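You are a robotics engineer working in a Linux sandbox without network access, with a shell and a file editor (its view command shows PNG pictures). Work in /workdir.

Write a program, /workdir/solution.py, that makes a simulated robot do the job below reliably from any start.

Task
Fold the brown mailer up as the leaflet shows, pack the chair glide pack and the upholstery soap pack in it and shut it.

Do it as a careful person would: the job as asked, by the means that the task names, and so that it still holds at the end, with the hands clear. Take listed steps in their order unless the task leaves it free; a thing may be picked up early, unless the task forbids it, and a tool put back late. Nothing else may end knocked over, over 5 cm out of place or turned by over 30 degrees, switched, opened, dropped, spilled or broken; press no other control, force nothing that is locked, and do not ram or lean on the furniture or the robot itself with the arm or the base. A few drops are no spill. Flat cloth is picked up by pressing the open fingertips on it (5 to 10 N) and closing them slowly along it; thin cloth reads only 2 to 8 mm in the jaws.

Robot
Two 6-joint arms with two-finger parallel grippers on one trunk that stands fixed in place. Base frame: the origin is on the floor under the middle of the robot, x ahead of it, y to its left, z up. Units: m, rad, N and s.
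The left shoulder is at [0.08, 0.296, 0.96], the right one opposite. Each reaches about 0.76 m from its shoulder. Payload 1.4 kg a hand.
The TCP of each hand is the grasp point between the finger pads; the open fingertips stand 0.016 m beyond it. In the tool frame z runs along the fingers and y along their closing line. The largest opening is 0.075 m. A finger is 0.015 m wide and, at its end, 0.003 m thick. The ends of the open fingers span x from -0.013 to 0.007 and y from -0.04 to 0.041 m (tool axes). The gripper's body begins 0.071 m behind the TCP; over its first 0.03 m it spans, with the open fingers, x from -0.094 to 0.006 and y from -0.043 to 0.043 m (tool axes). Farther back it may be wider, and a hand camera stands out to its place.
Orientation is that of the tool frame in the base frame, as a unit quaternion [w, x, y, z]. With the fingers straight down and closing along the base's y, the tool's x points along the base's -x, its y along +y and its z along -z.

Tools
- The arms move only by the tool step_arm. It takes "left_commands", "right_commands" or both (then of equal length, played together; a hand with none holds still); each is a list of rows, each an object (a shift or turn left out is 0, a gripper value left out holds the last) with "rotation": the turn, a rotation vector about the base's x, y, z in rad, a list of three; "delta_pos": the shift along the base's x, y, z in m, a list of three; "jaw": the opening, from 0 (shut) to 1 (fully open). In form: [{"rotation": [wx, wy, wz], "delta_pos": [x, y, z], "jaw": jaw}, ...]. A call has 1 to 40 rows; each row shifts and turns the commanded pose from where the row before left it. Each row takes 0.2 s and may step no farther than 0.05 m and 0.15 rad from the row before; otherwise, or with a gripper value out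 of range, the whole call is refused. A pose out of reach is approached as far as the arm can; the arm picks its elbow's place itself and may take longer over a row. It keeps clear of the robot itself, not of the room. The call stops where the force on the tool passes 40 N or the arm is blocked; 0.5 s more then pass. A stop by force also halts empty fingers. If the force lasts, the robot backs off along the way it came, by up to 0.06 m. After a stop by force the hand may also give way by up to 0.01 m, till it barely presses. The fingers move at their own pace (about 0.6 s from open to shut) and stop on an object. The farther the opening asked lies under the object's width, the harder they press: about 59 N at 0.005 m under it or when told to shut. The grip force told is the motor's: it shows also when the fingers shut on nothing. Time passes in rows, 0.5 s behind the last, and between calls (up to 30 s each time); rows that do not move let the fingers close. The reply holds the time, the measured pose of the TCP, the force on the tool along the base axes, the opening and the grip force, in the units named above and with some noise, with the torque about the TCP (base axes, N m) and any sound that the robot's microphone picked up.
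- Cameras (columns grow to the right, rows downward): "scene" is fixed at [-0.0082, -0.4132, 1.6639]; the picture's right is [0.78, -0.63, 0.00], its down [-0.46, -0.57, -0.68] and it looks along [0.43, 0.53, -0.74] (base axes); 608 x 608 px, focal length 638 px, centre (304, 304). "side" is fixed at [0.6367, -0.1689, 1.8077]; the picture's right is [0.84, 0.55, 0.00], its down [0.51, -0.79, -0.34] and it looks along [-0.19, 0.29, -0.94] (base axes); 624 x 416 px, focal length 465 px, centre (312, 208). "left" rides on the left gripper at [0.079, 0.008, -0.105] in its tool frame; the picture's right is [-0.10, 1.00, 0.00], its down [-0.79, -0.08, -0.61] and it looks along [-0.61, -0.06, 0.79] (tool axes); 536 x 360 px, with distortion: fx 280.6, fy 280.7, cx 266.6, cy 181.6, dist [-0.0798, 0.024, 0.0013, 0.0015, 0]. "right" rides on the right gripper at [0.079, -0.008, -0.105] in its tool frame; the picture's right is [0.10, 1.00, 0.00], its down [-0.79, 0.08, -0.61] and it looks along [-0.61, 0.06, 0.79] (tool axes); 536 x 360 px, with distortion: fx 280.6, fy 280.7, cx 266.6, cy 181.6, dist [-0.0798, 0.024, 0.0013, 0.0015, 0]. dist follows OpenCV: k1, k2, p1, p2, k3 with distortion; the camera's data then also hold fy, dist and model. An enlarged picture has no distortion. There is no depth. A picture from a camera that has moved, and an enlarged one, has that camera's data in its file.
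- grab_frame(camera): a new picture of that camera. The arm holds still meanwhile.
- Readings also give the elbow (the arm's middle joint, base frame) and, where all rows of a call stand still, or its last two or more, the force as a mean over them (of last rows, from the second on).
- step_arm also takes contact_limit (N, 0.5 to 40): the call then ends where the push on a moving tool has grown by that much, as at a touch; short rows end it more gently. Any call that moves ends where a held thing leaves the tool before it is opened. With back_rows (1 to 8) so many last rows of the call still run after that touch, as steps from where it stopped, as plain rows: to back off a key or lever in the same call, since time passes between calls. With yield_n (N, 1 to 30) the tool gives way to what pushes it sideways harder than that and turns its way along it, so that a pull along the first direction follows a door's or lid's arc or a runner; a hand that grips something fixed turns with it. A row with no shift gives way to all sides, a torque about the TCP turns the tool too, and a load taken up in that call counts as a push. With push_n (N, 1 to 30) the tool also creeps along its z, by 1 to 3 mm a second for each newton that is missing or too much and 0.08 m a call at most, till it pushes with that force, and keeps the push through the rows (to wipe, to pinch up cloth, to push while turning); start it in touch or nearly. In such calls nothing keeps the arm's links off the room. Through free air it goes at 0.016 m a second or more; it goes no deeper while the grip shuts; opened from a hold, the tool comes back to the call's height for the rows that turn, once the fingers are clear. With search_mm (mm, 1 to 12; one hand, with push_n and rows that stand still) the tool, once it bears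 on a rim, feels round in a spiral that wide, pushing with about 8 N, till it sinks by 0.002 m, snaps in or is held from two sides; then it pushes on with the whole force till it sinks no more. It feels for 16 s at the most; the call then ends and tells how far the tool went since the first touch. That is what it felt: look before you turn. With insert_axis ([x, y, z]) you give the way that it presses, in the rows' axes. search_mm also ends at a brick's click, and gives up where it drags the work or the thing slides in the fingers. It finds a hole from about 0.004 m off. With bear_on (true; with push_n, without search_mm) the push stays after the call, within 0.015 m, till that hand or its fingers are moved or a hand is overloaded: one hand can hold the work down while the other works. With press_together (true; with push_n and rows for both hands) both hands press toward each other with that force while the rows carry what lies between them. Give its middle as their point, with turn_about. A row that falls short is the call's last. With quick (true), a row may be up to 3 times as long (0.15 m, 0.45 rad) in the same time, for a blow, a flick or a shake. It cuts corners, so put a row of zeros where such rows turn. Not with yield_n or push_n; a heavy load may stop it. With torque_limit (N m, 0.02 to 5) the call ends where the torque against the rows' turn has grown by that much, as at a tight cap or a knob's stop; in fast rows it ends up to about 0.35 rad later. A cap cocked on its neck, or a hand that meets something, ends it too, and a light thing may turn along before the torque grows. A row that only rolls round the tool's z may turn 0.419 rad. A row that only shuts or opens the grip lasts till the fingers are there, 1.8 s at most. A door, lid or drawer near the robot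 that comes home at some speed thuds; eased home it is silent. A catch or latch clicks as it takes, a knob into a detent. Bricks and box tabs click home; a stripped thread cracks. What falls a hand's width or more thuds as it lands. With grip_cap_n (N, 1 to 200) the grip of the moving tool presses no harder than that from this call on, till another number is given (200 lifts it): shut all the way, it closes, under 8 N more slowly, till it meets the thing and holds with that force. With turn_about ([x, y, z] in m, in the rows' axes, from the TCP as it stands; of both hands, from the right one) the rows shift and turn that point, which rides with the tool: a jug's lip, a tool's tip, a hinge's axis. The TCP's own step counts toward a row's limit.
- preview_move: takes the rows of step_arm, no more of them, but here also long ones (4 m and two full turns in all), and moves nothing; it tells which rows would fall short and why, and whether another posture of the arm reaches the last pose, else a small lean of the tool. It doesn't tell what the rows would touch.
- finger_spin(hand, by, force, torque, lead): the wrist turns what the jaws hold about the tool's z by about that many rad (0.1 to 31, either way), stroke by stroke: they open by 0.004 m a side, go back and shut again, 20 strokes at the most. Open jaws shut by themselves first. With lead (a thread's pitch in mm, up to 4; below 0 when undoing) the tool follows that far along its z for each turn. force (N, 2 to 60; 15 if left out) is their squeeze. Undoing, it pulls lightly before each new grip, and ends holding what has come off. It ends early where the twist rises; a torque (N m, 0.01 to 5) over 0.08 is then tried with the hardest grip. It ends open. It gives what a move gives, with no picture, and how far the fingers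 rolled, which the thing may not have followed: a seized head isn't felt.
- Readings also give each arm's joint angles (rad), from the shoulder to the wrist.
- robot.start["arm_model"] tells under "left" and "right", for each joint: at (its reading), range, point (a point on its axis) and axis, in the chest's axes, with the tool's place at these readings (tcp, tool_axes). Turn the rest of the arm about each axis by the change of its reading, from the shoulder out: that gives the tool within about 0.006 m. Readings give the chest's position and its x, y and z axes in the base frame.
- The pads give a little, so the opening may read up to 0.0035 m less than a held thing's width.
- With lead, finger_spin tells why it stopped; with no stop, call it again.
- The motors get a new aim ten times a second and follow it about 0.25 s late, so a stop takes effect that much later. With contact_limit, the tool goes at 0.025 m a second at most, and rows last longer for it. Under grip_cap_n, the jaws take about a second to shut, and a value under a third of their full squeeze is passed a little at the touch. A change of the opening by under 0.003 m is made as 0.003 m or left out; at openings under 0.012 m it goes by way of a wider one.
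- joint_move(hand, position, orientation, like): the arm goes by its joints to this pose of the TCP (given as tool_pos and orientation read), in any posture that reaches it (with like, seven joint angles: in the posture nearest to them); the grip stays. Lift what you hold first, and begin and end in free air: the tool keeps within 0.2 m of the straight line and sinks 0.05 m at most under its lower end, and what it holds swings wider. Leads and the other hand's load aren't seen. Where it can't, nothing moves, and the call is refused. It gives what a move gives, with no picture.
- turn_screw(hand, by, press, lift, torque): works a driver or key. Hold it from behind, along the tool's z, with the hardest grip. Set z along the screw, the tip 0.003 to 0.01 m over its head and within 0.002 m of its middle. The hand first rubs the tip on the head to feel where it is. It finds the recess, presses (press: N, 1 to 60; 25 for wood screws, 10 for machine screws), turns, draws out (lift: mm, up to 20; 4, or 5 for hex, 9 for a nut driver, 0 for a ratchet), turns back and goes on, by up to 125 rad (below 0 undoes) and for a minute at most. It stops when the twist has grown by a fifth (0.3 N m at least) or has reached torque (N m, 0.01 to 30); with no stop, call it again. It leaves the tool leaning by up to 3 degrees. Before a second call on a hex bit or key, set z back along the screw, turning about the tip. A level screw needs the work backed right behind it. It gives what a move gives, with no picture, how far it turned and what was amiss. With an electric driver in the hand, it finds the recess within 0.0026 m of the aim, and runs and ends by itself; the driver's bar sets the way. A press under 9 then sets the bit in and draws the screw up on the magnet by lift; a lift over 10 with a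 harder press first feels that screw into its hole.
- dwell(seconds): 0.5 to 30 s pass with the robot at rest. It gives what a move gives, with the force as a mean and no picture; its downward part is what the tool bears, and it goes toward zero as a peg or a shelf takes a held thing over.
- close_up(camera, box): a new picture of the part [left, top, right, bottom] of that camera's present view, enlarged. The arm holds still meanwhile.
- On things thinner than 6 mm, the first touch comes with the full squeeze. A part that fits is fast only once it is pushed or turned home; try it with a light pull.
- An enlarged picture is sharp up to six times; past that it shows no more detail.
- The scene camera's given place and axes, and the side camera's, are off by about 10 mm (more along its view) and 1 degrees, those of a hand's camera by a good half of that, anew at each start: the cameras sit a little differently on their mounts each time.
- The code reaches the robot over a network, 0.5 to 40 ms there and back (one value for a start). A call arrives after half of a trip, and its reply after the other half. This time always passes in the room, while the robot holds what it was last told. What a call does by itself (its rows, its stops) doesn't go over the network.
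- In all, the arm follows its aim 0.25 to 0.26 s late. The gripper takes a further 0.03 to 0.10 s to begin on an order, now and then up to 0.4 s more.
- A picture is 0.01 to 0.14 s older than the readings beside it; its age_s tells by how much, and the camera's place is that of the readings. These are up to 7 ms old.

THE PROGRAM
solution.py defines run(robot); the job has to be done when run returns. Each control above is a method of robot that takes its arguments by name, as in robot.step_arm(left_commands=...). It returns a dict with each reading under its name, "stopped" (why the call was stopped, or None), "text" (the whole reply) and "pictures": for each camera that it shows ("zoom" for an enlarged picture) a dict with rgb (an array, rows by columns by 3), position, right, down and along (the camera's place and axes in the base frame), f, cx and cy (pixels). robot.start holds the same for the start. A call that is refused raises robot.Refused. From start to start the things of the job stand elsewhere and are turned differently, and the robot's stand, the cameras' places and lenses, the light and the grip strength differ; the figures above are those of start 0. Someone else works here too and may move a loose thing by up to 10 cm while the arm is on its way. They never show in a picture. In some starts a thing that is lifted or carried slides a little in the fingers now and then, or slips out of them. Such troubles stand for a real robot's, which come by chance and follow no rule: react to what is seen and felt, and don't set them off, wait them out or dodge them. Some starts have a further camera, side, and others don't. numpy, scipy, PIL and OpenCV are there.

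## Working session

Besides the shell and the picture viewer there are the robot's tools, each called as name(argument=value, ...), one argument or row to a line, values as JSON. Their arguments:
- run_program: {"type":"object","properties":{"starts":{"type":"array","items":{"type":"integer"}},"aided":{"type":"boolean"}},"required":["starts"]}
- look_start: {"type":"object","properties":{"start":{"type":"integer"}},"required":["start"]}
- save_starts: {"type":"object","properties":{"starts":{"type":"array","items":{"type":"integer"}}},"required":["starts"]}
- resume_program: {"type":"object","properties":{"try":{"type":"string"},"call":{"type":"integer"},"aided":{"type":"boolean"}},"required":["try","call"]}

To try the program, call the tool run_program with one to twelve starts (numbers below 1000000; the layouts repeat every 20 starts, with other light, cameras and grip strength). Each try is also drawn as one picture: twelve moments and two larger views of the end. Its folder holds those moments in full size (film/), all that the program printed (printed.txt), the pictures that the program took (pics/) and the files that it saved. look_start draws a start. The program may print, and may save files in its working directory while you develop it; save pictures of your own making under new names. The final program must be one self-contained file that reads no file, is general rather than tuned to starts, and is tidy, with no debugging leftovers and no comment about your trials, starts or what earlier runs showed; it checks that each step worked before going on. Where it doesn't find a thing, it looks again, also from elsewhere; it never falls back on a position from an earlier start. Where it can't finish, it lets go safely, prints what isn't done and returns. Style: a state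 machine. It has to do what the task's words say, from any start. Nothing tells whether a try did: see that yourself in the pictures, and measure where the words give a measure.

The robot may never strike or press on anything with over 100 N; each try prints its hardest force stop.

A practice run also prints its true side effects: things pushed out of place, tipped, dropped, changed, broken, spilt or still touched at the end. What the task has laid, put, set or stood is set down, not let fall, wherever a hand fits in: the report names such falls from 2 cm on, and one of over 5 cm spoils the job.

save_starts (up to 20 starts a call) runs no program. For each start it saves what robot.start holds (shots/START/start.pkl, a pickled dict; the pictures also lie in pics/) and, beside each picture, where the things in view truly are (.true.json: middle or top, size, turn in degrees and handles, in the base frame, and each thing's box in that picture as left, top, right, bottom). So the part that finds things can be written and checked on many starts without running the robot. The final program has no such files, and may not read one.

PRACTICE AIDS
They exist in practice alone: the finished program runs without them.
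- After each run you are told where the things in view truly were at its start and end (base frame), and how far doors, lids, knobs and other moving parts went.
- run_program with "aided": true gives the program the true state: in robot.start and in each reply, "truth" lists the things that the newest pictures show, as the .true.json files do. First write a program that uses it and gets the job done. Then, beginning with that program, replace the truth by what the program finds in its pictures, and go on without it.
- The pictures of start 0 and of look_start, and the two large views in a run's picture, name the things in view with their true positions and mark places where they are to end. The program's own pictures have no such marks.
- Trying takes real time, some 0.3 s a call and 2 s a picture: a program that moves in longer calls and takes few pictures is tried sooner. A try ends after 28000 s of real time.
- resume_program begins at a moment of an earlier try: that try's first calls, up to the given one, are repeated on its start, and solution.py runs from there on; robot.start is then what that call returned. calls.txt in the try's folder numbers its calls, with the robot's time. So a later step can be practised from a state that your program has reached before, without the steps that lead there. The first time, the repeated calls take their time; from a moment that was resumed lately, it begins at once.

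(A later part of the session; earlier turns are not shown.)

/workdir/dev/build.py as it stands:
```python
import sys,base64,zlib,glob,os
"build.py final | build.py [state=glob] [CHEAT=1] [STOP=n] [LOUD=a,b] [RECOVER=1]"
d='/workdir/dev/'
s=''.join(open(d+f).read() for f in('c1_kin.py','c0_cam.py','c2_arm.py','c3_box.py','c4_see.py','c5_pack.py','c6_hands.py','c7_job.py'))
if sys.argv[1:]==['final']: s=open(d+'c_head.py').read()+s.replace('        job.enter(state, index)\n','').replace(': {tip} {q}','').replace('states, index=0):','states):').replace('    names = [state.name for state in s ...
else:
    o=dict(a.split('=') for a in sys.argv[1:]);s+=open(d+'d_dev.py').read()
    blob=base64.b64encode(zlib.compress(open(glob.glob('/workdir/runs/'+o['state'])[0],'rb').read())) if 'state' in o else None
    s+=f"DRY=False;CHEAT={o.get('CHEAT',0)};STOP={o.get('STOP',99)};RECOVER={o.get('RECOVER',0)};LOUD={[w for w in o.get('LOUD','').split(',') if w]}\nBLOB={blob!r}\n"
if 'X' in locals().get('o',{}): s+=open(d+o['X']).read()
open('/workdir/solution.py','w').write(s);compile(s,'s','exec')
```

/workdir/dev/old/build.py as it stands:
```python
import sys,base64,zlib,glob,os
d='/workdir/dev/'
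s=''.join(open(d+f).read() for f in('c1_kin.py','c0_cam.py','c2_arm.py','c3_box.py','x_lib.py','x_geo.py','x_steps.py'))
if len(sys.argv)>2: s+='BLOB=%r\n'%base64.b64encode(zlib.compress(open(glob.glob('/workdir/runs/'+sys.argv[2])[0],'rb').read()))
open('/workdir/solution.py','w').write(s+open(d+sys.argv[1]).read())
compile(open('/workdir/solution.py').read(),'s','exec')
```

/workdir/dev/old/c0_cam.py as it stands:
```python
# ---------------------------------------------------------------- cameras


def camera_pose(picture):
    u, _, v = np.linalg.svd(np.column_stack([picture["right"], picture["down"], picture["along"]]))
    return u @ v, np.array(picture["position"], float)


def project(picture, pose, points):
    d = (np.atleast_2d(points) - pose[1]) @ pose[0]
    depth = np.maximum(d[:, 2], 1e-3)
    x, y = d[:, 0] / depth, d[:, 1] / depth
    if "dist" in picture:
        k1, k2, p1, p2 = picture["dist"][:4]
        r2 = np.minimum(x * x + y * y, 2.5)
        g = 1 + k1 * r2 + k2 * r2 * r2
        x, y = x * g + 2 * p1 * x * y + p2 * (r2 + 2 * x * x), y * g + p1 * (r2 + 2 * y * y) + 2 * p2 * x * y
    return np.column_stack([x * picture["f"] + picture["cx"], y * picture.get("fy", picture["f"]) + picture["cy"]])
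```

```bash
cd /workdir/dev; cat c4_see.py c5_pack.py
```

```text
# ------------------------------------------------------- finding the mailer

PLAN_STEP = 0.004
PLAN = np.stack(np.meshgrid(np.arange(-0.05, 0.95, PLAN_STEP), np.arange(-0.45, 0.8, PLAN_STEP), indexing="ij"), -1)
MAT_SIZE = vec(0.42, 0.49)
STENCIL_ORIGIN = vec(230, 125)


def make_rim():
    """Points along every panel's outline, with the way out of the panel and the panel's number."""
    rim = []
    for number, name in enumerate(PANELS):
        outline = PANELS[name][3]
        if cv2.contourArea(outline.astype(np.float32), True) < 0:
            outline = outline[::-1]
        for loop in [outline] + (list(np.array(SLOTS)) if name == "base" else []):
            for a, b in zip(loop, np.roll(loop, -1, 0)):
                count = int(np.linalg.norm(b - a) / 4)
                out = unit(b - a)[::-1] * (1, -1)
                rim += [(*(a + (b - a) * (k + 0.5) / count), *out, number) for k in range(count)]
    rim = np.array(rim)
    return rim[:, :2], rim[:, 2:4], rim[:, 4].astype(int)


def make_stencil():
    """The flat blank drawn at a millimetre a pixel, each panel with its number."""
    stencil = np.full((420, 460), -1, np.int32)
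    for number, panel in enumerate(PANELS.values()):
        cv2.fillPoly(stencil, [np.round(panel[3] + STENCIL_ORIGIN).astype(np.int32)], number)
    for slot in SLOTS:
        cv2.fillPoly(stencil, [np.round(slot + STENCIL_ORIGIN).astype(np.int32)], -1)
    return stencil


def carried_by(crease, name):
    return name is not None and (name == crease or carried_by(crease, PANELS[name][0]))


RIM, RIM_OUT, RIM_PANEL = make_rim()
STENCIL = make_stencil()
OUTLINE = np.array([(*point, 0) for point, out in zip(RIM, RIM_OUT)
                    if STENCIL[tuple(np.round(point + 3 * out + STENCIL_ORIGIN).astype(int)[::-1].clip(0, (419, 459)))] < 0])
CARRIES = np.array([[carried_by(crease, name) for crease in CREASES] for name in PANELS])


def from_above(view, image, height):
    """The image as it lies on a level plane."""
    points = np.dstack([PLAN, np.full(PLAN.shape[:2], height)])
    return sample(image * view.free, view.pixels(points)) * (view.depths(points) > 0.05)


def find_blank(view, height):
    """The flat blank that best fits the brown in this view."""
    brown = from_above(view, 2 * view.card - 1, height).astype(np.float32)
    best = -np.inf, None
    for yaw in rad(np.arange(0, 360, 6)):
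        shape = np.zeros((161, 161), np.float32)
        for polygon in Mailer(np.zeros(3), rot_z(yaw)).polygons():
            cv2.fillPoly(shape, [np.round(polygon[:, 1::-1] / PLAN_STEP + 80).astype(np.int32)], 1)
        fit = cv2.filter2D(brown, -1, shape / shape.sum(), borderType=cv2.BORDER_CONSTANT)
        if fit.max() > best[0]:
            best = fit.max(), Mailer(vec(*PLAN.reshape(-1, 2)[fit.argmax()], height), rot_z(yaw))
    return best[1]


def find_mat(views, blank):
    """The middle of the dark mat on which the blank lies."""
    votes = np.zeros(PLAN.shape[:2], np.float32)
    for view in views:
        card = view.light[(view.card > 0.9) & (view.free > 0)]
        if len(card) > 500:
            dark = np.clip((0.7 - view.light / np.median(card)) * 5, -1, 1)
            votes += from_above(view, dark * (view.card < 0.05), blank.centre[2])
    x, y = np.meshgrid(*[np.arange(-75, 76) * PLAN_STEP] * 2, indexing="ij")
    beyond = np.maximum(np.abs(x) - MAT_SIZE[0] / 2, np.abs(y) - MAT_SIZE[1] / 2)
    border = -np.sign(beyond) * (np.abs(beyond) < 0.03) * (x > -MAT_SIZE[0] / 2)
    score = cv2.filter2D(np.tanh(votes), -1, border.astype(np.float32), borderType=cv2.BORDER_CONSTANT)
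    score[(np.abs(PLAN - blank.centre[:2]) > MAT_SIZE / 2).any(-1)] = -np.inf
    return vec(*PLAN.reshape(-1, 2)[score.argmax()], blank.centre[2])


def card_depths(view, frames, pixels, own):
    """How far away each pixel's ray first meets a panel other than its own."""
    rays = view.rays(pixels)
    nearest = np.full(len(rays), np.inf)
    for number, (axes, origin) in enumerate(frames):
        eye, ways = (view.place - origin) @ axes, rays @ axes
        depth = np.clip((THICK / 2000 - eye[2]) / (ways[:, 2] + 1e-9), -5, 5)
        spots = np.clip((eye[:2] + ways[:, :2] * depth[:, None]) * 1000 + STENCIL_ORIGIN + 0.5, 0, (459, 419))
        hit = (STENCIL[spots[:, 1].astype(int), spots[:, 0].astype(int)] == number) & (depth > 0) & (own != number)
        nearest[hit] = np.minimum(nearest[hit], depth[hit])
    return nearest


class Edges:
    """The edges of the mailer that a view should show: against the room, or against other card."""

    def __init__(self, view, box, panels=np.ones(len(PANELS), bool)):
        frames = [box.frame(name) for name in PANELS]
        rim, rim_out, panel = (part[panels[RIM_PANEL]] for part in (RIM, RIM_OUT, RIM_PANEL))
        axes = np.array([frame[0] for frame in frames])[panel]
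        origins = np.array([frame[1] for frame in frames])[panel]
        facing = ((view.place - origins) * axes[..., 2]).sum(1)
        points = origins + np.einsum("nij,nj->ni", axes, np.c_[rim, THICK * (facing > 0)]) / 1000
        out = np.einsum("nij,nj->ni", axes[..., :2], rim_out)
        pixels, depth = view.pixels(points), view.depths(points)
        along = view.pixels(points + 1e-4 * np.cross(out, axes[..., 2])) - pixels
        normals = along[:, ::-1] * (1, -1) / (np.linalg.norm(along, axis=1)[:, None] + 1e-12)
        normals *= np.sign(((view.pixels(points + 1e-4 * out) - pixels) * normals).sum(1))[:, None]
        behind = card_depths(view, frames, pixels + 3 * normals, panel)
        before = card_depths(view, frames, pixels - 2 * normals, panel)
        keep = (np.abs(facing) > 0.12 * depth) & (depth > 0.04) & (sample(view.free, pixels) > 0.99)
        keep &= (behind > depth + 0.015) & (before > depth - 0.004)
        self.view, self.points, self.pixels, self.normals = view, points[keep], pixels[keep], normals[keep]
        self.panel, self.outer = panel[keep], np.isinf(behind[keep])

        # How far each edge moves across itself in the picture when its point moves in the room.
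        aside = (self.normals * (self.pixels - view.middle)).sum(1)[:, None]
        pull = (view.f * self.normals @ view.axes[:, :2].T - aside * view.axes[:, 2]) / depth[keep, None]
        hinges = [(np.cross(frames[n][0] @ PANELS[name][2], frames[n][0][:, 2]),
                   frames[n][1] + frames[n][0] @ PANELS[name][1] / 1000) for n, name in enumerate(PANELS) if n]
        by_crease = np.array([np.cross(self.points - point, pull) @ axis for axis, point in hinges]).T
        self.by_box = np.c_[pull, np.cross(self.points - box.centre, pull), rad(by_crease) * CARRIES[self.panel]]
        self.by_camera = -np.cross(self.points - view.place, pull)

    def seek(self, reach):
        """The offset to the best edge in the picture within reach of each point, and whether there is one."""
        view, rows = self.view, np.arange(len(self.pixels))
        steps = np.arange(-np.ceil(reach.max(initial=2)) - 1.5, np.ceil(reach.max(initial=2)) + 1.6, 0.5)
        line = self.pixels[:, None] + steps[:, None] * self.normals[:, None]
        card, tint, light, free = (sample(image, line) for image in (view.card, view.tint, view.light, view.free))

        def drop(profile):
            return profile[:, :-4] - profile[:, 4:]

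        outer = np.where(reach[:, None] > 3.5, drop(card) / 0.2, drop(tint) / 4)
        inner = np.abs(drop(np.log(light + 1))) / 0.05 * (np.minimum(card[:, :-4], card[:, 4:]) > 0.3)
        strength = np.where(self.outer[:, None], outer, inner) * (np.minimum(free[:, :-4], free[:, 4:]) > 0.99)
        steps = steps[2:-2]
        near = np.exp(-0.5 * (steps / reach[:, None]) ** 2) * (np.abs(steps) <= reach[:, None])
        best = np.clip((strength * near ** (reach[:, None] > 3.5) * (near > 0)).argmax(1), 1, len(steps) - 2)
        for _ in range(2):
            best = np.clip(best + np.sign(strength[rows, best + 1] - strength[rows, best - 1]).astype(int)
                           * (np.maximum(strength[rows, best + 1], strength[rows, best - 1]) > strength[rows, best]),
                           1, len(steps) - 2)
        a, b, c = (strength[rows, best + k] for k in (-1, 0, 1))
        found = (b > 1) & (b >= a) & (b >= c) & (a != 0) & (c != 0)
        return steps[best] + 0.25 * np.clip((a - c) / (a - 2 * b + c - 1e-9), -2, 2), found


def fit_edges(box, views, doubts, camera_doubt):
    """Bring the mailer's edges onto those in the views; each column of doubts is a way in which it may be off."""
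    size = len(doubts)
    prior = block_diag(doubts, camera_doubt * np.diag(np.repeat([view.unsteady for view in views], 3)))
    total = np.zeros(prior.shape[1])
    for shrink in (1, 0.7, 0.5, 0.3, 0.2, 0.1, 0.05, 0, 0):
        slopes, offsets, weights, scales = [], [], [], []
        for n, view in enumerate(views):
            edges = Edges(view, box)
            slope = np.zeros((len(edges.pixels), len(prior)))
            slope[:, :size], slope[:, size + 3 * n:size + 3 * n + 3] = edges.by_box, edges.by_camera
            slopes.append(slope @ prior)
            reach = np.clip(2 * shrink * np.linalg.norm(slopes[-1], axis=1), 2.5, 30)
            offset, found = edges.seek(reach)
            offsets.append(offset)
            weights.append(found * np.where(edges.outer, 1.0, 0.4 * (reach < 12)))
            scales.append(reach / 4)
        slope, offset, weight, scale = (np.concatenate(part) for part in (slopes, offsets, weights, scales))
        step = np.zeros(len(total))
        for _ in range(5):
            trust = 0.15 * weight / (scale ** 2 + (offset - slope @ step) ** 2)
            step = np.linalg.solve(slope.T @ (slope * trust[:, None]) + np.eye(len(total)),
                                   slope.T @ (trust * offset) - total)
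        total += step
        step = prior @ step
        box = box.moved(step[:3], step[3:6])
        box = box.bent({name: box.angles[name] + change for name, change in zip(CREASES, step[6:])})
        for n, view in enumerate(views):
            view.axes = turn(step[size + 3 * n:size + 3 * n + 3]) @ view.axes
    return box


def edge_support(box, views):
    """How many of the outer edge points lie on an edge in the views, and how many there are."""
    met = count = 0
    for view in views:
        edges = Edges(view, box)
        offset, found = edges.seek(np.full(len(edges.pixels), 3.0))
        met += (found & (np.abs(offset) < 2) & edges.outer).sum()
        count += edges.outer.sum()
    return met, count


def brown_score(views):
    """A function that tells how well a mailer covers the brown in the views."""
    evidence = [view.evidence(view.card) for view in views]

    def score(box):
        polygons = box.polygons()
        return sum(view.overlap(seen, polygons) for view, seen in zip(views, evidence))

    return score


def fit_outline(box, score, loose, reach):
    """Slide the mailer and bend its loose creases till it covers the brown."""
    def changed(values):
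        bends = {name: box.angles[name] + change for name, change in zip(loose, values[3:])}
        return box.moved(vec(*values[:2], 0), EZ * values[2]).bent(bends)

    steps = np.r_[reach, reach, 5 * reach, np.full(len(loose), 12)]
    return changed(climb(lambda values: score(changed(values)) - 30 * np.log1p((values / steps) ** 2).sum(),
                         0 * steps, steps, 3)[0])


def find_nearby(box, views):
    """The mailer, bent as it was, at the place nearby where it best covers the brown."""
    score, shifts = brown_score(views), np.arange(-0.12, 0.13, 0.03)
    places = [box.moved(vec(x, y, 0), rad(yaw) * EZ) for x, y, yaw in product(shifts, shifts, range(-45, 46, 15))]
    return fit_outline(max(places, key=score), score, [], 0.015)


def blank_in_view(blank, view):
    """The flat blank as this one view places it, or None."""
    blank = fit_outline(blank, brown_score([view]), [], 0.024)
    doubts = np.eye(6 + len(CREASES), 6) * np.repeat([0.012, 0.06], 3)
    blank = fit_edges(fit_edges(blank, [view], doubts, 0), [view], doubts, 0)
    met, count = edge_support(blank, [view])
    return blank if met > max(100, 0.7 * count) else None


def best_angle(box, views, score, name):
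    """The angle of one crease that agrees best with the brown and with the edges in the views."""
    carried = CARRIES[:, CREASES.index(name)]

    def agreement(angle):
        bent = box.bent({name: angle})
        total = score(bent) / 10 - 1.5 * np.log1p(((angle - box.angles[name]) / 10) ** 2)
        for view in views:
            edges = Edges(view, bent, carried)
            offset, found = edges.seek(np.full(len(edges.pixels), 3.0))
            total += (found * np.exp(-(offset / 2.5) ** 2) - 0.4).sum()
        return total

    return max(box.angles[name] % 4 + np.arange(-4, 124, 4), key=agreement)


def doubts_about(fixed, scale):
    """The ways in which a mailer that is roughly in place may be off."""
    doubts = np.diag(np.r_[0.004 * scale, 0.004 * scale, 0.0005, 0.003, 0.003, 0.03 * scale,
                           [3.0 * scale * (name not in fixed) for name in CREASES]])
    for side in NAME.values():
        top, inner = (6 + CREASES.index(f"{side} {part}") for part in ("top", "inner"))
        doubts[[top, inner], inner] = vec(-5, 5) * doubts[inner, inner]
    return doubts


def fit_mailer(box, views, moved, fixed):
    """The mailer as the views show it, starting from what is expected, or None."""
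    score, fits = brown_score(views), []
    free = [name for name in CREASES if name not in fixed and "inner" not in name]
    for loose, reach in (([name for name in free if name in moved or name == "back"], 0.006), (free, 0.024)):
        found = fit_edges(fit_outline(box, score, loose, reach), views, doubts_about(fixed, 1), 0.004)
        for name in moved:
            found = found.bent({name: best_angle(found, views, score, name)})
        found = fit_edges(found, views, doubts_about(fixed, 0.6), 0.002)
        met, count = edge_support(found, views)
        fits.append((met / max(count, 60), Mailer(vec(*found.centre[:2], box.centre[2]), rot_z(found.yaw), found.angles)))
        if fits[-1][0] > 0.8:
            break
    support, found = max(fits, key=lambda fit: fit[0])
    return found if support > 0.62 else None


# -------------------------------------------------------- finding the packs

SQUARE = np.array([(-1.0, -1, 1), (1, -1, 1), (1, 1, 1), (-1, 1, 1)])


class Pack:
    """A pack: its size, its colour, and where it was last seen."""

    def __init__(self, name, size, colour):
        self.name, self.size, self.colour = name, vec(*size), colour
        self.centre, self.yaw, self.taken_at = None, 0.0, None
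        self.fit, self.packed = 0.0, False

    @property
    def axes(self):
        return rot_z(self.yaw)

    def corners(self):
        return self.centre + block(*[(-half, half) for half in self.size / 2]) @ self.axes.T

    def mask(self, view):
        red = view.warm - view.green
        if self.colour == "red":
            shade = (red > 0.3) & (np.abs(view.green) < 0.6 * red)
        else:
            shade = (view.green < -0.25) & (red > 0.08) & (view.warm < 0.05)
        return cv2.morphologyEx(shade.astype(np.float32), cv2.MORPH_CLOSE, np.ones((9, 9)))

    def coloured_faces(self, view, centre, axes):
        """The faces that the camera sees; the white label on the top is left out."""
        faces = []
        for normal in range(3):
            for sign in (1, -1):
                face = np.insert(SQUARE[:, :2], normal, sign, axis=1)
                if (normal, sign) == (2, 1):
                    face[:, 1] = np.minimum(face[:, 1], 0.1)
                face = centre + (face * self.size / 2) @ axes.T
                if (view.place - face[0]) @ axes[:, normal] * sign > 0:
                    faces.append(face)
        return faces

    def guesses(self, views, height):
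        """Where the largest patch of the pack's colour lies in each view."""
        for view in views:
            count, _, stats, middles = cv2.connectedComponentsWithStats((self.mask(view) * view.free).astype(np.uint8))
            for k in np.argsort(-stats[1:count, 4])[:2] + 1:
                ray = view.rays(middles[k] + 0.5)
                depth = (height + self.size[2] / 2 - view.place[2]) / min(ray[2], -0.05)
                if 2e-4 < stats[k, 4] * (depth / view.f) ** 2 < 0.012:
                    yield view.place + depth * ray

    def locate(self, views, height, allowed):
        """Find the pack lying at this height, at a place that is allowed; tell whether it was found."""
        evidence = [view.evidence(self.mask(view)) for view in views]
        brown = [np.maximum(view.evidence(view.card), 0) for view in views]

        def pose(values):
            return vec(values[0], values[1], height + self.size[2] / 2), rot_z(values[2])

        def coloured(values, images):
            return sum(view.overlap(image, self.coloured_faces(view, *pose(values)))
                       for view, image in zip(views, images))

        def score(values):
            centre, axes = pose(values)
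            top = centre + (SQUARE * self.size / 2) @ axes.T
            return coloured(values, evidence) - sum(view.overlap(image, [top]) for view, image in zip(views, brown))

        fits = []
        for guess in filter(allowed, self.guesses(views, height)):
            rough = [climb(score, (*guess[:2], yaw), (0.008, 0.008, 0.2), 1) for yaw in rad(np.arange(0, 360, 45))]
            fits += [climb(score, values, (0.004, 0.004, 0.1), 4)
                     for values, _ in sorted(rough, key=lambda fit: -fit[1])[:3]]
        if not fits:
            return False
        values, best = max(fits, key=lambda fit: fit[1])
        self.fit = best / max(coloured(values, [np.abs(image) for image in evidence]), 40)
        if self.fit > 0.35:
            self.centre, self.yaw = pose(values)[0], values[2]
        return self.fit > 0.35
```

```bash
cd /workdir/dev; cat c1_kin.py c0_cam.py; grep -n "" ../runs/116_start83/printed.txt | head -80; python3 build.py state='116_start83/120.state' STOP=9 LOUD=walls
```

```text
import re
from functools import partial
from itertools import product

import cv2
import numpy as np
from scipy.linalg import block_diag
from scipy.ndimage import map_coordinates
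from scipy.spatial.transform import Rotation

# ---------------------------------------------------------------- geometry

HALF_PI = np.pi / 2
EX, EY, EZ = np.eye(3)
DOWN = np.diag([-1.0, 1.0, -1.0])
rad = np.radians


def cos(degrees):
    return np.cos(rad(degrees))


def sin(degrees):
    return np.sin(rad(degrees))


def vec(*values):
    return np.array(values, float)


def unit(v):
    return np.asarray(v, float) / np.linalg.norm(v)


def turn(rotvec):
    return cv2.Rodrigues(np.asarray(rotvec, float))[0]


def turn_of(matrix):
    return Rotation.from_matrix(matrix).as_rotvec()


def rot_x(a):
    c, s = np.cos(a), np.sin(a)
    return np.array([[1, 0, 0], [0, c, -s], [0, s, c]])


def rot_y(a):
    c, s = np.cos(a), np.sin(a)
    return np.array([[c, 0, s], [0, 1, 0], [-s, 0, c]])


def rot_z(a):
    c, s = np.cos(a), np.sin(a)
    return np.array([[c, -s, 0], [s, c, 0], [0, 0, 1]])


def tool_axes(fingers, camera):
    """Tool axes from the way of the fingers and the side on which the camera stands."""
    z = unit(fingers)
    x = unit(camera - z * (camera @ z))
    return np.column_stack([x, np.cross(z, x), z])


def parts(count):
    return np.arange(1, count + 1) / count


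def sweep(first, last, count):
    return first + (last - first) * parts(count)


def from_quaternion(q):
    return Rotation.from_quat([q[1], q[2], q[3], q[0]]).as_matrix()


def wrap(angle):
    return (angle + np.pi) % (2 * np.pi) - np.pi


# -------------------------------------------------------------- kinematics

LEFT, RIGHT = -1, 1
NAME = {LEFT: "left", RIGHT: "right"}
SIDE = {"left": 1, "right": -1}
Q_LOW = vec(-2.583, -1.536, 0.035, -1.536, 0.035, -2.059)
Q_HIGH = vec(3.019, 2.059, 3.054, 1.536, 3.107, 2.059)
Q_MIDDLE = vec(0, 0.8, HALF_PI, 0.6, HALF_PI, 0)
WRIST_TO_TCP = vec(0.044, 0, 0.1663)
UPPER_ARM, FOREARM, WRIST_DROP = 0.264, vec(0.245, 0, 0.06), 0.074


def arm_root(hand):
    return vec(0.06, 0.3 * SIDE[hand], 0.96)


def chain(hand, q):
    """A point on each joint's axis, the axes, and the pose of the tool."""
    s = SIDE[hand]
    r1 = rot_z(-s * q[0])
    p1 = arm_root(hand)
    p2 = p1 + 0.02 * r1[:, 0]
    p3 = p2 + UPPER_ARM * (r1 @ rot_y(q[1]))[:, 2]
    p4 = p3 + r1 @ rot_y(q[1] + q[2] - HALF_PI) @ FOREARM
    r4 = r1 @ rot_y(q[1] + q[2] + q[3] - np.pi)
    wrist = p4 - WRIST_DROP * r4[:, 2]
    r5 = r4 @ rot_x(s * (q[4] - HALF_PI))
    tool = r5 @ rot_z(s * q[5]) @ DOWN
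    points = np.array([p1, p2, p3, p4, wrist, wrist])
    axes = np.array([-s * EZ, r1[:, 1], r1[:, 1], r1[:, 1], s * r4[:, 0], s * r5[:, 2]])
    return points, axes, wrist + tool @ WRIST_TO_TCP, tool


def inverse(hand, p, tool):
    """The joint angles for a pose of the tool, or None if it is too far."""
    s = SIDE[hand]
    w = p - tool @ WRIST_TO_TCP - arm_root(hand)
    azimuth = np.arctan2(w[1], w[0])
    m = rot_z(-azimuth) @ tool @ DOWN
    pitch = np.arctan2(m[0, 2], m[2, 2])
    r = np.hypot(w[0], w[1]) - 0.02 + WRIST_DROP * np.sin(pitch)
    z = w[2] + WRIST_DROP * np.cos(pitch)
    lower = np.linalg.norm(FOREARM)
    bend = (r * r + z * z - UPPER_ARM ** 2 - lower ** 2) / (2 * UPPER_ARM * lower)
    if abs(bend) > 1:
        return None
    bend = np.arccos(bend)
    q2 = np.arctan2(r, z) - np.arctan2(lower * np.sin(bend), UPPER_ARM + lower * np.cos(bend))
    q3 = bend + np.arctan2(FOREARM[2], FOREARM[0])
    q5 = HALF_PI + s * np.arcsin(np.clip(-m[1, 2], -1, 1))
    return vec(-s * azimuth, q2, q3, pitch - q2 - q3 + np.pi, q5, s * np.arctan2(m[1, 0], m[1, 1]))


def joint_margin(q):
    """How far the joints are from their ends and from a stretched elbow."""
    if q is None:
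        return -1.0
    return min((q - Q_LOW).min(), (Q_HIGH - q).min(), (q[2] - 0.4) / 2)


def gravity_torques(hand, q):
    points, axes, _, tool = chain(hand, q)
    centres = np.vstack([(points[1:4] + points[2:5]) / 2, points[4], points[4] + 0.07 * tool[:, 2]])
    weights = 9.81 * vec(1.47, 0.98, 0.47, 0.4, 0.7)
    torques = np.zeros(6)
    for j in range(1, 6):
        lever = weights[j - 1:] @ (centres[j - 1:] - points[j])
        torques[j] = lever[0] * axes[j, 1] - lever[1] * axes[j, 0]
    return torques


# ---------------------------------------------------------------- pictures


def camera_pose(picture):
    u, _, v = np.linalg.svd(np.column_stack([picture["right"], picture["down"], picture["along"]]))
    return u @ v, np.array(picture["position"], float)


def undistorted(picture):
    """The picture as a plain pinhole would give it, and where it has content."""
    rgb = np.asarray(picture["rgb"], np.float32)
    if picture.get("dist") is None:
        return rgb, np.ones(rgb.shape[:2], bool)
    f, cx, cy = picture["f"], picture["cx"] - 0.5, picture["cy"] - 0.5
    lens = np.array([[f, 0, cx], [0, picture.get("fy", f), cy], [0, 0, 1]])
    plain = np.array([[f, 0, cx], [0, f, cy], [0, 0, 1]])
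    maps = cv2.initUndistortRectifyMap(lens, vec(*picture["dist"]), None, plain, rgb.shape[1::-1], cv2.CV_32FC1)
    content = cv2.remap(np.ones(rgb.shape[:2], np.float32), *maps, cv2.INTER_LINEAR) > 0.99
    return cv2.remap(rgb, *maps, cv2.INTER_LINEAR, borderMode=cv2.BORDER_REPLICATE), content


def blurred(image, width):
    return cv2.GaussianBlur(np.asarray(image, np.float32), (0, 0), width)


class View:
    """A picture with its colour cast taken out, the pose of its camera, and what the robot hides in it."""

    def __init__(self, picture, pose, robot_parts=(), unsteady=1.0):
        self.axes, self.place = pose
        self.unsteady = unsteady
        self.f, self.middle = picture["f"], vec(picture["cx"], picture["cy"])
        rgb, content = undistorted(picture)
        logs = np.log(blurred(rgb, 1.2) + 4)
        cast = logs - logs[..., 2:]
        plain = np.abs(cast[..., 0] - np.percentile(cast[..., 0], 25)) < 0.08
        white = np.median(cast[plain], axis=0)
        rgb, cast = rgb / np.exp(white), cast - white
        self.warm, self.green = cast[..., 0], cast[..., 1]
        card = (self.warm > 0.25) & (self.green > 0.35 * self.warm) & (self.green < 0.85 * self.warm)
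        self.card = blurred(card & (self.warm < 1.1), 1.0)
        self.tint = blurred(rgb[..., 0] - rgb[..., 2], 0.8)
        self.light = blurred(rgb[..., 0] * 0.5 + rgb[..., 1] * 0.5, 0.7) + 4
        self.free = content.astype(np.float32)
        self.hide(robot_parts)

    def hide(self, solids):
        """Leave out what these convex solids cover."""
        hidden = np.zeros(self.free.shape, np.uint8)
        for solid in solids:
            solid = solid[self.depths(solid) > 0.015]
            if len(solid) > 2:
                cv2.fillConvexPoly(hidden, cv2.convexHull(self.corners(solid)), 1)
        self.free *= cv2.dilate(hidden, np.ones((13, 13))) == 0
        return self

    def depths(self, points):
        return (points - self.place) @ self.axes[:, 2]

    def pixels(self, points):
        local = (points - self.place) @ self.axes
        return self.f * local[..., :2] / np.maximum(local[..., 2:], 0.01) + self.middle

    def corners(self, points, scale=1.0):
        return np.clip(self.pixels(points) * scale, -9000, 9000).astype(np.int32)

    def rays(self, pixels):
        """The ways from the camera through the pixels, each one metre deep."""
        flat = (pixels - self.middle) / self.f
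        return flat @ self.axes[:, :2].T + self.axes[:, 2]

    def evidence(self, mask):
        """In half size: 1 where the mask holds, -1 where it does not, 0 where the robot is in the way."""
        return cv2.resize((2 * mask - 1) * self.free, None, fx=0.5, fy=0.5, interpolation=cv2.INTER_AREA)

    def overlap(self, evidence, polygons):
        drawn = np.zeros(evidence.shape, np.uint8)
        for polygon in polygons:
            cv2.fillPoly(drawn, [self.corners(polygon, 4.0) - 4], 1, shift=3)
        return float(evidence[drawn > 0].sum())


def sample(image, pixels):
    return map_coordinates(image, [pixels[..., 1] - 0.5, pixels[..., 0] - 0.5], order=1)


def climb(score, start, steps, halvings):
    """Change one value at a time, in ever smaller steps, while the score grows."""
    values, best = vec(*start), score(vec(*start))
    for scale in 0.5 ** np.arange(halvings):
        for _ in range(10):
            before = best
            for step in np.vstack([np.diag(steps), -np.diag(steps)]) * scale:
                got = score(values + step)
                if got > best:
                    values, best = values + step, got
            if best == before:
                break
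    return values, best


1:[0] find the mailer call 0 t0
2:  gauge (12,-1,-1) -0.1 mat [0.398 0.098 0.739]
3:[1] lay it ready call 17 t55
4:  look8 447/532 moved(-6,2)y-0.1  | err(2,-1)y-0.0 
5:[2] calibrate call 24 t75
6:  gauge (6,-3,0) 0.1 mat [0.39  0.094 0.74 ]
7:  look27 481/510 moved(0,-0)y-0.1  | err(0,-0)y-0.1 
8:[3] crease the right flap call 63 t179
9:  look28 305/355 moved(-0,-0)y0.1 rt=19 ri=-5 | err(-0,-1)y-0.0 rt:17
10:[4] raise the right flap call 72 t208
11:  look29 470/497 moved(-0,0)y0.1 rt=59 ri=-11 li=-1 | err(-1,-0)y0.1 rt:51 ri:1
12:[5] make room on the left call 81 t231
13:  look30 478/525 moved(-15,3)y0.4  | err(-1,-1)y0.2 rt:49 ri:1
14:[6] crease the left flap call 88 t250
15:  look31 275/312 moved(-1,-0)y0.2 lt=0 | err(-2,-1)y0.4 rt:49 ri:1 lt:-1
16:[6] crease the left flap call 97 t279
17:  look32 282/312 moved(-0,0)y0.0 lt=1 | err(-2,-1)y0.5 rt:49 ri:1 lt:-0
18:[6] crease the left flap call 104 t302
19:  look33 276/308 moved(1,-0)y-0.3 lt=24 li=-8 | err(-1,-1)y0.2 rt:49 ri:1 lt:19 li:0
20:[7] raise the left flap call 111 t326
21:  look34 447/485 moved(0,1)y0.3 lt=55 | err(0,0)y0.4 rt:49 ri:1 lt:50 li:1
22:[8] fold the front and back walls call 120 t349
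23:  pinch 2.0 (3,1,3)
24:  look35 518/660 moved(-0,1)y-0.1 F=28 B=90 L=16 T=7 rbe=-6 rw=-13 rt=52 ri=-6 lbe=-6 | err(-0,-2)y-0.3 rw:0 ri:1 lbe:-1 lt:50 li:1
25:[9] fold the left back ear call 143 t456
26:  look36 572/669 moved(-16,14)y5.4 L=22 rt=48 ri=-1 lbe=-3 lw=-2 | err(-1,-1)y0.1 rw:1 lbe:-1 lw:1 lt:49 li:1
27:[9] fold the left back ear call 155 t504
28:  look37 523/617 moved(-1,1)y-0.1 B=61 ri=-5 lbe=99 lw=1 | err(0,-1)y0.1 rw:1 ri:1 lbe:95 lw:1 li:1
29:[10] fold the left front ear call 167 t553
30:  pinch 2.2 (-6,15,14)
31:  look38 367/426 moved(-7,12)y1.1 B=66 rfe=-4 lt=47 | err(2,-1)y-0.1 rw:1 ri:1
32:  look39 362/407 moved(1,1)y-0.4 rw=1 lfe=101 | err(1,-1)y-0.5 lfe:97
33:[11] fold the left flap call 181 t605
34:  look40 341/378 moved(1,-1)y0.3 rt=44 ri=3 lt=65 li=34 | err(2,-2)y-0.2 rfe:1 lt:94 li:2
35:[12] stand the back wall up for the left wall call 189 t639
36:  look41 286/361 moved(-1,-1)y1.3 B=79 L=29 | err(3,-2)y0.1 B:79 rfe:1 rt:49 li:2
37:[13] lock the left wall call 196 t661
38:  stop stopped in row 5 (left hand): the held thing left the tool; the commanded pose is now the measured one
39:  heard click, click
40:  look42 215/296 moved(9,9)y-2.4 L=15 T=-17 rfe=1 rw=-5 lw=-21 | err(2,-2)y-0.3 rw:1 rt:49 lw:1
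41:[14] fold the right back ear call 213 t707
42:  look43 532/625 moved(2,-7)y0.6 L=21 T=-9 rw=-1 lw=-0 | err(1,-1)y-0.6 
43:  pinch 0.0 (18,37,40)
44:fold the right back ear: the left hand missed the front wall
45:  look44 565/654 moved(11,2)y-1.9 L=24 T=5 rfe=0 rbe=-2 rw=1 ro=2 rt=54 lw=1 | err(0,1)y-0.7 rfe:1 rbe:-1 rw:1 ro:2 rt:55 lw:1 lt:94 li:86
46:[14] fold the right back ear call 231 t754
47:  pinch 0.0 (1,5,7)
48:fold the right back ear: the left hand missed the front wall
49:  look45 546/655 moved(2,1)y1.3 L=33 T=1 rfe=-0 rbe=-1 rw=1 ro=-0 rt=52 lw=1 | err(1,-0)y-0.1 rfe:1 rbe:-1 rw:1 ro:0 rt:50 lw:-0 lt:94 li:86
50:[14] fold the right back ear call 244 t792
51:  pinch 0.0 (2,4,6)
52:fold the right back ear: the left hand missed the front wall
53:  look46 562/660 moved(5,2)y-2.3 L=33 T=2 rfe=-0 rbe=-1 rw=1 ro=2 rt=49 ri=4 lw=1 | err(2,0)y-0.1 rfe:1 rbe:-1 rw:1 ro:2 rt:50 lw:-0 lt:94 li:86
54:RESULT ['fold the right back ear', 'fold the right front ear', 'fold the right flap', 'stand the back wall up for the right wall', 'lock the right wall', 'pack the chair glide pack', 'pack the upholstery soap pack', 'fold the left wing', 'fold the tuck flap', 'fold the right wing', 'shut the lid', 'press the lid home']
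55:end L:32 T:0 rw:1 lw:-0
56:calls 256 t820 real 1055
```

resume_program(
  try="116_start83",
  call=120,
  aided=true,
)

```text
start 83: the program ran to its end; ended at 445 s after 22 calls; force stops 0; side effects: none; picture: runs/117_start83/film.png
truly, at the start (base frame, m): brown mailer middle [0.337, 0.144, 0.741], turned -59.0 degrees; chair glide pack middle [0.479, -0.332, 0.749], turned -25.0 degrees; brown mailer inside top [0.34, 0.146, 0.743], turned -59.0 degrees; upholstery soap pack middle [0.568, -0.197, 0.749], turned -113.0 degrees; brown mailer front wall middle [0.262, 0.098, 0.741], turned to 0.0 degrees (shut 90.0, open 0.0); brown mailer right front ear middle [0.323, 0.001, 0.741], turned to -0.0 degrees (shut 90.0, open 0.0); brown mailer right outer wall middle [0.402, 0.037, 0.741], turned to -0.0 degrees (shut 90.0, open 0.0); brown mailer back wall middle [0.412, 0.19, 0.741], turned to -0.0 degrees (shut 90.0, open 0.0); brown mailer left front ear middle [0.203, 0.197, 0.741], turned to -0.0 degrees (shut 90.0, open 0.0); brown mailer left outer wall middle [0.271, 0.251, 0.741], turned to -0.0 degrees (shut 90.0, open 0.0); brown mailer right wall top middle [0.42, 0.008, 0.741], turned to 0.0 degrees (shut 90.0, open 0.0); brown mailer right back ear middle [0.471, 0.091, 0.741], turned to 0.0 degrees (shut 90.0, open 0.0); brown mailer left wall top middle [0.253, 0.28, 0.741], turned to 0.0 degrees (shut 90.0, open 0.0); brown mailer left back ear middle [0.351, 0.287, 0.741], turned to 0.0 degrees (shut 90.0, open 0.0); brown mailer right inner wall middle [0.438, -0.022, 0.741], turned to 0.0 degrees (shut 90.0, open 0.0); brown mailer left inner wall middle [0.235, 0.31, 0.741], turned to 0.0 degrees (shut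 90.0, open 0.0)
truly, at the end (base frame, m): brown mailer middle [0.42, 0.017, 0.741], turned -90.0 degrees; chair glide pack middle [0.479, -0.332, 0.749], turned -25.0 degrees; brown mailer inside top [0.424, 0.017, 0.743], turned -90.0 degrees; upholstery soap pack middle [0.568, -0.197, 0.749], turned -113.0 degrees; brown mailer left inner wall middle [0.42, 0.197, 0.772], turned to 1.4 degrees (shut 90.0, open 0.0); brown mailer left lid wing middle [0.468, 0.122, 0.854], turned to 0.1 degrees (shut 90.0, open 0.0); brown mailer right inner wall middle [0.42, -0.164, 0.771], turned to 0.8 degrees (shut 90.0, open 0.0); brown mailer right lid wing middle [0.468, -0.088, 0.854], turned to 0.1 degrees (shut 90.0, open 0.0); brown mailer left wall top middle [0.42, 0.176, 0.745], turned to 49.7 degrees (shut 90.0, open 0.0); brown mailer right wall top middle [0.42, -0.142, 0.745], turned to 49.1 degrees (shut 90.0, open 0.0); brown mailer right front ear middle [0.337, -0.098, 0.756], turned to 1.2 degrees (shut 90.0, open 0.0); brown mailer left outer wall middle [0.42, 0.142, 0.742], turned to 0.7 degrees (shut 90.0, open 0.0); brown mailer left back ear middle [0.483, 0.132, 0.771], turned to -1.0 degrees (shut 90.0, open 0.0); brown mailer left front ear middle [0.337, 0.132, 0.756], turned to 1.3 degrees (shut 90.0, open 0.0); brown mailer right outer wall middle [0.42, -0.108, 0.742], turned to 0.3 degrees (shut 90.0, open 0.0); brown mailer right back ear middle [0.483, -0.098, 0.771], turned to -0.4 degrees (shut 90.0, open 0.0)
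truly, parts that move: brown mailer front wall turns from 90 (shut) to 0 (open) degrees: 0 at the start, 0 to 52.9 on the way, 27.8 at the end; brown mailer right front ear turns from 90 (shut) to 0 (open) degrees: -0 at the start, -0 to 1.3 on the way, 1.2 at the end; brown mailer right outer wall turns from 90 (shut) to 0 (open) degrees: -0 at the start, -0 to 11.2 on the way, 0.3 at the end; brown mailer back wall turns from 90 (shut) to 0 (open) degrees: -0 at the start, -0.5 to 132.5 on the way, 79.7 at the end; brown mailer left front ear turns from 90 (shut) to 0 (open) degrees: -0 at the start, -0 to 1.4 on the way, 1.3 at the end; brown mailer left outer wall turns from 90 (shut) to 0 (open) degrees: -0 at the start, -1.6 to 11.4 on the way, 0.7 at the end; brown mailer right wall top turns from 90 (shut) to 0 (open) degrees: 0 at the start, 0 to 51 on the way, 49.1 at the end; brown mailer right back ear turns from 90 (shut) to 0 (open) degrees: 0 at the start, -0.4 to 0.1 on the way, -0.4 at the end
[8] fold the front and back walls call 120 t0
    l(-197,18,78) d(-1,1,0) f(-0,0,0) w58 rt=49 lt=50
    l(-174,16,34) d(3,1,3) f(-1,-0,-2) w2 lt=60 li=6
  pinch 2.0 (3,1,3)
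    l(-173,-23,95) d(-1,-3,-2) f(0,1,-0) w2 lo=2 li=3
    r(62,-97,79) d(0,0,2) f(-0,0,-1) w0
    r(45,-88,27) d(1,1,0) f(-0,0,-0) w0
    l(-173,-24,73) d(-1,-0,1) f(2,3,-3) w2 r(43,-82,5) d(8,3,2) f(-2,-0,-10) w0 F=37 lo=-2 lt=64
    l(-173,-44,80) d(-2,-0,1) f(3,6,-6) w2 F=53
    l(-173,-49,107) d(-1,1,-0) f(0,1,-1) w2 r(72,-103,112) d(-2,0,2) f(-0,0,-2) w0 F=31 lo=3 lt=58
    r(138,128,295) d(1,1,1) f(-1,1,-0) w0
    r(54,150,247) d(2,1,0) f(-0,-0,-0) w0
    l(-175,9,37) d(-4,-6,2) f(1,1,-1) w2 r(62,91,167) d(10,23,17) f(-4,-2,-3) w0 B=71 L=12 lo=0 lt=64
    r(47,-36,58) d(-5,6,10) f(-0,-0,-2) w0 F=28 B=128 L=59
    r(127,75,186) d(-1,2,-2) f(0,-0,0) w0 B=80 L=34
    r(196,-19,135) d(1,1,-0) f(-0,-0,-0) w0
    l(-167,30,36) d(-1,-0,2) f(0,0,-1) w2
    l(-172,15,37) d(0,-0,2) f(-0,0,-1) w2
    l(-198,23,104) d(2,6,-1) f(-0,-0,0) w32 lt=50 li=1
    l(-195,-19,134) d(0,1,-1) f(-0,0,0) w0
  look35 490/659 moved(-0,1)y-0.1 F=27 B=91 L=14 T=8 rbe=-7 rw=-13 ri=-6 lbe=-6 | err(-0,-1)y-0.2 rbe:-0 rw:0 ri:1 lbe:-1 lt:50 li:1
HALT
end L:34 T:-0 rw:0 lw:0
calls 142 t445 real 116
```

```bash
cd /workdir/runs/117_start83; ls . film pics | head -60; cat calls.txt | tail -24 | cut -c1-160; cat /workdir/dev/dr.sh; cat /workdir/dev/dry.py | head -120
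```

```text
.:
035.look
calls.txt
film
film.png
pics
printed.txt
solution.py

film:
00_0s.png
01_16s.png
02_48s.png
03_66s.png
04_88s.png
05_121s.png
06_154s.png
07_195s.png
08_235s.png
09_281s.png
10_355s.png
11_445s.png

pics:
178_left.json
178_left.png
179_right.json
179_right.png
119 346.1 s grab_frame
120 349.2 s dwell
121 350.8 s step_arm
122 355.0 s step_arm
123 358.2 s step_arm
124 362.4 s step_arm
125 364.6 s step_arm
126 367.2 s step_arm
127 369.8 s step_arm
128 385.3 s dwell
129 388.1 s step_arm
130 391.9 s step_arm
131 394.7 s step_arm
132 399.0 s step_arm
133 402.8 s step_arm
134 428.4 s dwell
135 433.4 s step_arm
136 436.2 s step_arm
137 438.6 s step_arm
138 439.7 s step_arm
139 442.1 s step_arm
140 445.1 s step_arm
141 445.1 s grab_frame
142 445.3 s grab_frame
#!/bin/bash
# dr.sh first last layouts...
export OMP_NUM_THREADS=1; cd /workdir/dev; a=$1; b=$2; shift 2; L=("$@"); h=$(( (${#L[@]}+1)/2 ))
python3 dry.py $a $b ${L[@]:0:$h} > /tmp/d1.txt 2>&1 & python3 dry.py $a $b ${L[@]:$h} > /tmp/d2.txt 2>&1; wait; cat /tmp/d1.txt /tmp/d2.txt | grep -v "^Trace\|^Unfin"
import sys,pickle,os,traceback,numpy as np
exec(compile(open('/workdir/solution.py').read(),'solution.py','exec'));DRY=True
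src=open('/workdir/dev/old/x_geo.py').read();FING=FINGER;exec(src[:src.index('def panel_dist')].replace("_box(.06,.1,.024,-.095,-.135)","_box(.063,.097,.018,-.092,-.128)"))
LAY=pickle.load(open('/workdir/dev/layouts.pkl','rb'))
for k,m in zip(range(20,24),((.382,.294),(.52,.294),(.534,.098),(.534,.22))):
    l=LAY[0];d=vec(*m,.74)-l['mat'];LAY[k]=dict(C=l['C']+d,yaw=l['yaw'],mat=l['mat']+d,packs={n:dict(p,centre=p['centre']+d*[.3,1,0]) for n,p in l['packs'].items()}) if isinstance(LAY,dict) else None
def panel_dist(box,P,name):
    A,t=box.frame(name);Q=(P-t)@A*1e3;a=PANELS[name][3];Q=Q[np.abs(Q[:,2])<30]
    if not len(Q): return 99
    d=np.roll(a,-1,0)-a;w=Q[:,None,:2]-a;s=np.clip((w*d).sum(2)/(d*d).sum(1),0,1);e=np.linalg.norm(w-s[...,None]*d,axis=2).min(1)
    cr=((a[:,1]>Q[:,None,1])!=((a+d)[:,1]>Q[:,None,1]))&(w[...,0]<d[:,0]*w[...,1]/(d[:,1]+1e-12));e[cr.sum(1)%2==1]=0
    return np.hypot(e,np.maximum(np.abs(Q[:,2]-1.5)-1.5,0)).min()
def hand_pts2(arm,q,jaw):
    f,b,k,sh=hand_pts(arm,q,jaw);pts,ax,P,T=chain(arm.hand,q);w=pts[4];a=ax[4]*SIDE[arm.hand];up=unit(pts[3]-w);c=np.cross(a,up)
    M=np.array([w+a*d+r*(np.cos(x)*up*(1.6 if np.cos(x)>0 else 1)+np.sin(x)*c) for d,r in((.03,.03),(.045,.03),(.06,.03),(.075,.03),(.09,.03),(.09,.015)) for x in np.linspace(0,6.3,16)])
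    return f,np.vstack([b,M+arm.pose_at(q)[0]-P]),k,sh
def clearance(job,st,moving,free):
    H={h:hand_pts2(job.arms[h],*st[h]) for h in st};o={};D=job.true_mat-[.534,.146,.74]
    l,r=H[LEFT],H[RIGHT];A=np.vstack(l[:2])[::2];B=np.vstack(r[:2])[::2];tb=cKDTree(B);q=lambda t,P:t.query(P,distance_upper_bound=.11)[0].min()
    o['hands']=1e3*min(q(tb,A),q(cKDTree(r[1]),l[1])-.015,q(tb,l[2])-.04,q(cKDTree(r[2]),A)-.04,q(cKDTree(r[2]),l[2])-.08)
    for s in moving:
        f,b,k,shaft=H[s];h=NAME[s][0];P=np.vstack([f,b]);qq=st[s][0]
        o[h+':table']=1e3*(b[:,2].min()-.74);
        o[h+':plate']=1e3*np.hypot(np.maximum(P[:,0]-.17,0),np.maximum(np.abs(P[:,2]-.87)-.02,0)).min()
        cyl=lambda P:np.hypot(np.maximum(np.linalg.norm((P-D)[:,:2]-[.55,.455],axis=1)-np.where(P[:,2]<.83,.034,.022),0),np.maximum(P[:,2]-.923,0)).min()
        o[h+':roller']=1e3*cyl(P);o[h+':armroller']=1e3*(cyl(k)-.04);Q=P-D
        o[h+':tray']=1e3*np.linalg.norm(np.maximum(np.abs(Q-[.435,-.235,.752])-[.108,.108,.013],0),axis=1).min()+8
        Z=Q[(Q[:,1]>-.05)&(Q[:,2]<1.02)];o[h+':leaflet']=1e3*(((Z-[.75,0,.74])@[-.87,0,.5]).min(initial=1))
        for p in job.packs:
            t=job.lay['packs'][p.name]
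            if not p.packed and not job.state.startswith('pack'): o[h+':pack']=min(o.get(h+':pack',99),8+1e3*np.linalg.norm(np.maximum(np.abs((P-t['centre'])@rot_z(rad(t['yaw'])))-p.size/2,0),axis=1).min())
        if job.holding.get(LEFT)=='flap' and s==RIGHT:
            for bk in range(40,160,15):
                for n in('left wing','lid','left back ear'): o['l~'+n]=min(o.get('l~'+n,99),panel_dist(job.box.bent({'back':bk}),np.vstack(H[LEFT][:2]),n) if abs(st[LEFT][0]-job.arms[LEFT].q).max()==0 and job.flat_now() else 99)
        if free and job.box is not None and job.holding.get(LEFT)!='flap':
            for n in PANELS: o[h+'~'+n]=panel_dist(job.box,P,n)+6
    return o
import inspect
BAD={}
_jn=Arm.joints_near
def jn(a,tip,tool):
    fr=sys._getframe(1)
    try: q=_jn(a,tip,tool);m=np.degrees(np.linalg.norm(turn_of(a.pose_at(q)[1]@tool.T)))
    except Unfinished: q=a.q;m=99
    if m>.5:
        while fr.f_code.co_name in('line','swing','travel','swivel','come_to','backed_out','pinch','tilt','<genexpr>','follow'): fr=fr.f_back
        k=f'[{job.i}]{fr.f_code.co_name[:6]}:{fr.f_lineno}:{a.hand[0]}';BAD[k]=max(BAD.get(k,0),m)
    return q
Arm.joints_near=jn
ERR=pickle.load(open('/workdir/dev/errs.pkl','rb'))
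class Mock:
    class Refused(Exception): pass
    def __init__(s,n): s.start=pickle.load(open(f'/workdir/shots/{n%20}/start.pkl','rb'));s.t=0
    def __getattr__(s,n):
        def f(**k):
            s.t+=.5+.2*len(k.get('left_commands',k.get('right_commands',[])))+k.get('seconds',0);r={'stopped':None,'heard':'click'}
            for a in s.job.arms.values():
                q=a.q;h=a.hand;r[h+'_joint angles']=[q[0],q[1],0,*q[2:]];r[h+'_gripper_width']=max(a.jaw*.075,s.job.w);r[h+'_tool_pos']=[0,0,0];r[h+'_orientation']=[1,0,0,0]
            return r
        return f
class Dry(Job):
    w=.002;free=False
    def enter(s,state,i):
        if i>=LAST: raise Halt
        s.state=state.name;s.i=i;s.w=.002
    def find(s):
        s.found=True
        s.fly(*(s.path(h).grip(0).travel(*s.standby(h)) for h in s.arms));s.box=Mailer(s.lay['C'],rot_z(rad(s.lay['yaw'])));s.mat=s.true_mat;s.sight_blank(3)
    def sight_blank(s,n):
        for h in s.arms:
            for p in s.viewpoints(h,n): s.fly(s.path(h).travel(*p))
            s.fly(s.path(h).travel(*s.standby(h)))
    def flat_now(s): return s.box.local(s.arms[LEFT].tip(planned=True)[0])[2]<38
    def view(s,c): return None
    def lies_inside(s,p,u,roll): s.fly(s.path(RIGHT).line(s.box.at(u,-6,105),s.box.hand(roll,31)).grip(75,2));p.centre=s.box.at(u,0,12);p.yaw=s.box.yaw+HALF_PI;return True
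    def turn_pack(s,p):
        print('turn',p.name);super().turn_pack(p);t=s.lay['packs'][p.name];h=arm_root('right')-p.centre;off=np.degrees(wrap(2*(np.arctan2(h[1],h[0])-rad(t['yaw'])))/2);t['yaw']+=np.sign(off)*30
    def raise_flap(s,h):
        super().raise_flap(h);s.expect({NAME[h]+' top':float(os.environ.get('FLAP',55))})
    def measure(s,v,moved,fixed): return s.box.bent({'back':66}) if 'left back ear' in moved else s.box
    def pinch(s,h,*a): s.w=.008 if a[4]=='side wall' else .002;super().pinch(h,*a)
    def pick(s,p):
        t=s.lay['packs'][p.name];s.w=p.size[1]
        def loc(*a): p.centre,p.yaw=vec(*t['centre']),rad(t['yaw']);return True
        p.locate=loc;p.fit=1;l=super().pick(p);s.W.setdefault(s.i,{})['lean']=-l if l>36 else 99;return l
    def fly(s,*p,**k): s.free=True;super().fly(*p,**k);s.free=False
    def go(s,*paths,**k):
        st={h:(a.q,a.jaw) for h,a in s.arms.items()};n=max(len(p.rows) for p in paths);side={a:h for h,a in s.arms.items()};W=s.W.setdefault(s.i,{})
        for j in list(range(1,n,3))+[n-1] if s.i>=FIRST else():
            for p in paths:
                if p.rows: st[side[p.arm]]=p.rows[min(j,len(p.rows)-1)][:2]
            for key,v in clearance(s,st,[side[p.arm] for p in paths],s.free).items(): W[key]=min(W.get(key,1e9),v)
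        super().go(*paths,**k)
    def recover(s): traceback.print_exc(limit=-3);raise Halt
FIRST,LAST=int(sys.argv[1]),int(sys.argv[2])
for n in map(int,sys.argv[3:]):
    e,n=divmod(n,100);m=Mock(n);job=Dry(m);m.job=job;job.lay=LAY[n]
    for h,a in job.arms.items(): a.errors=ERR[(e*7+n)%len(ERR)][h] if e else a.errors
    job.W={};job.true_mat=job.lay['mat']
    try: work(job,make_states(job))
    except Halt: pass
    print(e,n,job.true_mat[:2],round(m.t),'s',' '.join(f'[{i}] '+' '.join(f'{k}={v:.0f}' for k,v in W.items() if v<(25 if 'roller' in k else 12)) for i,W in job.W.items() if any(v<(25 if 'roller' in k else 12) for k,v in W.items())),'|',' '.join(f'{k}={v:.0f}' for k,v in BAD.items()),flush=True);BAD.clear()
```

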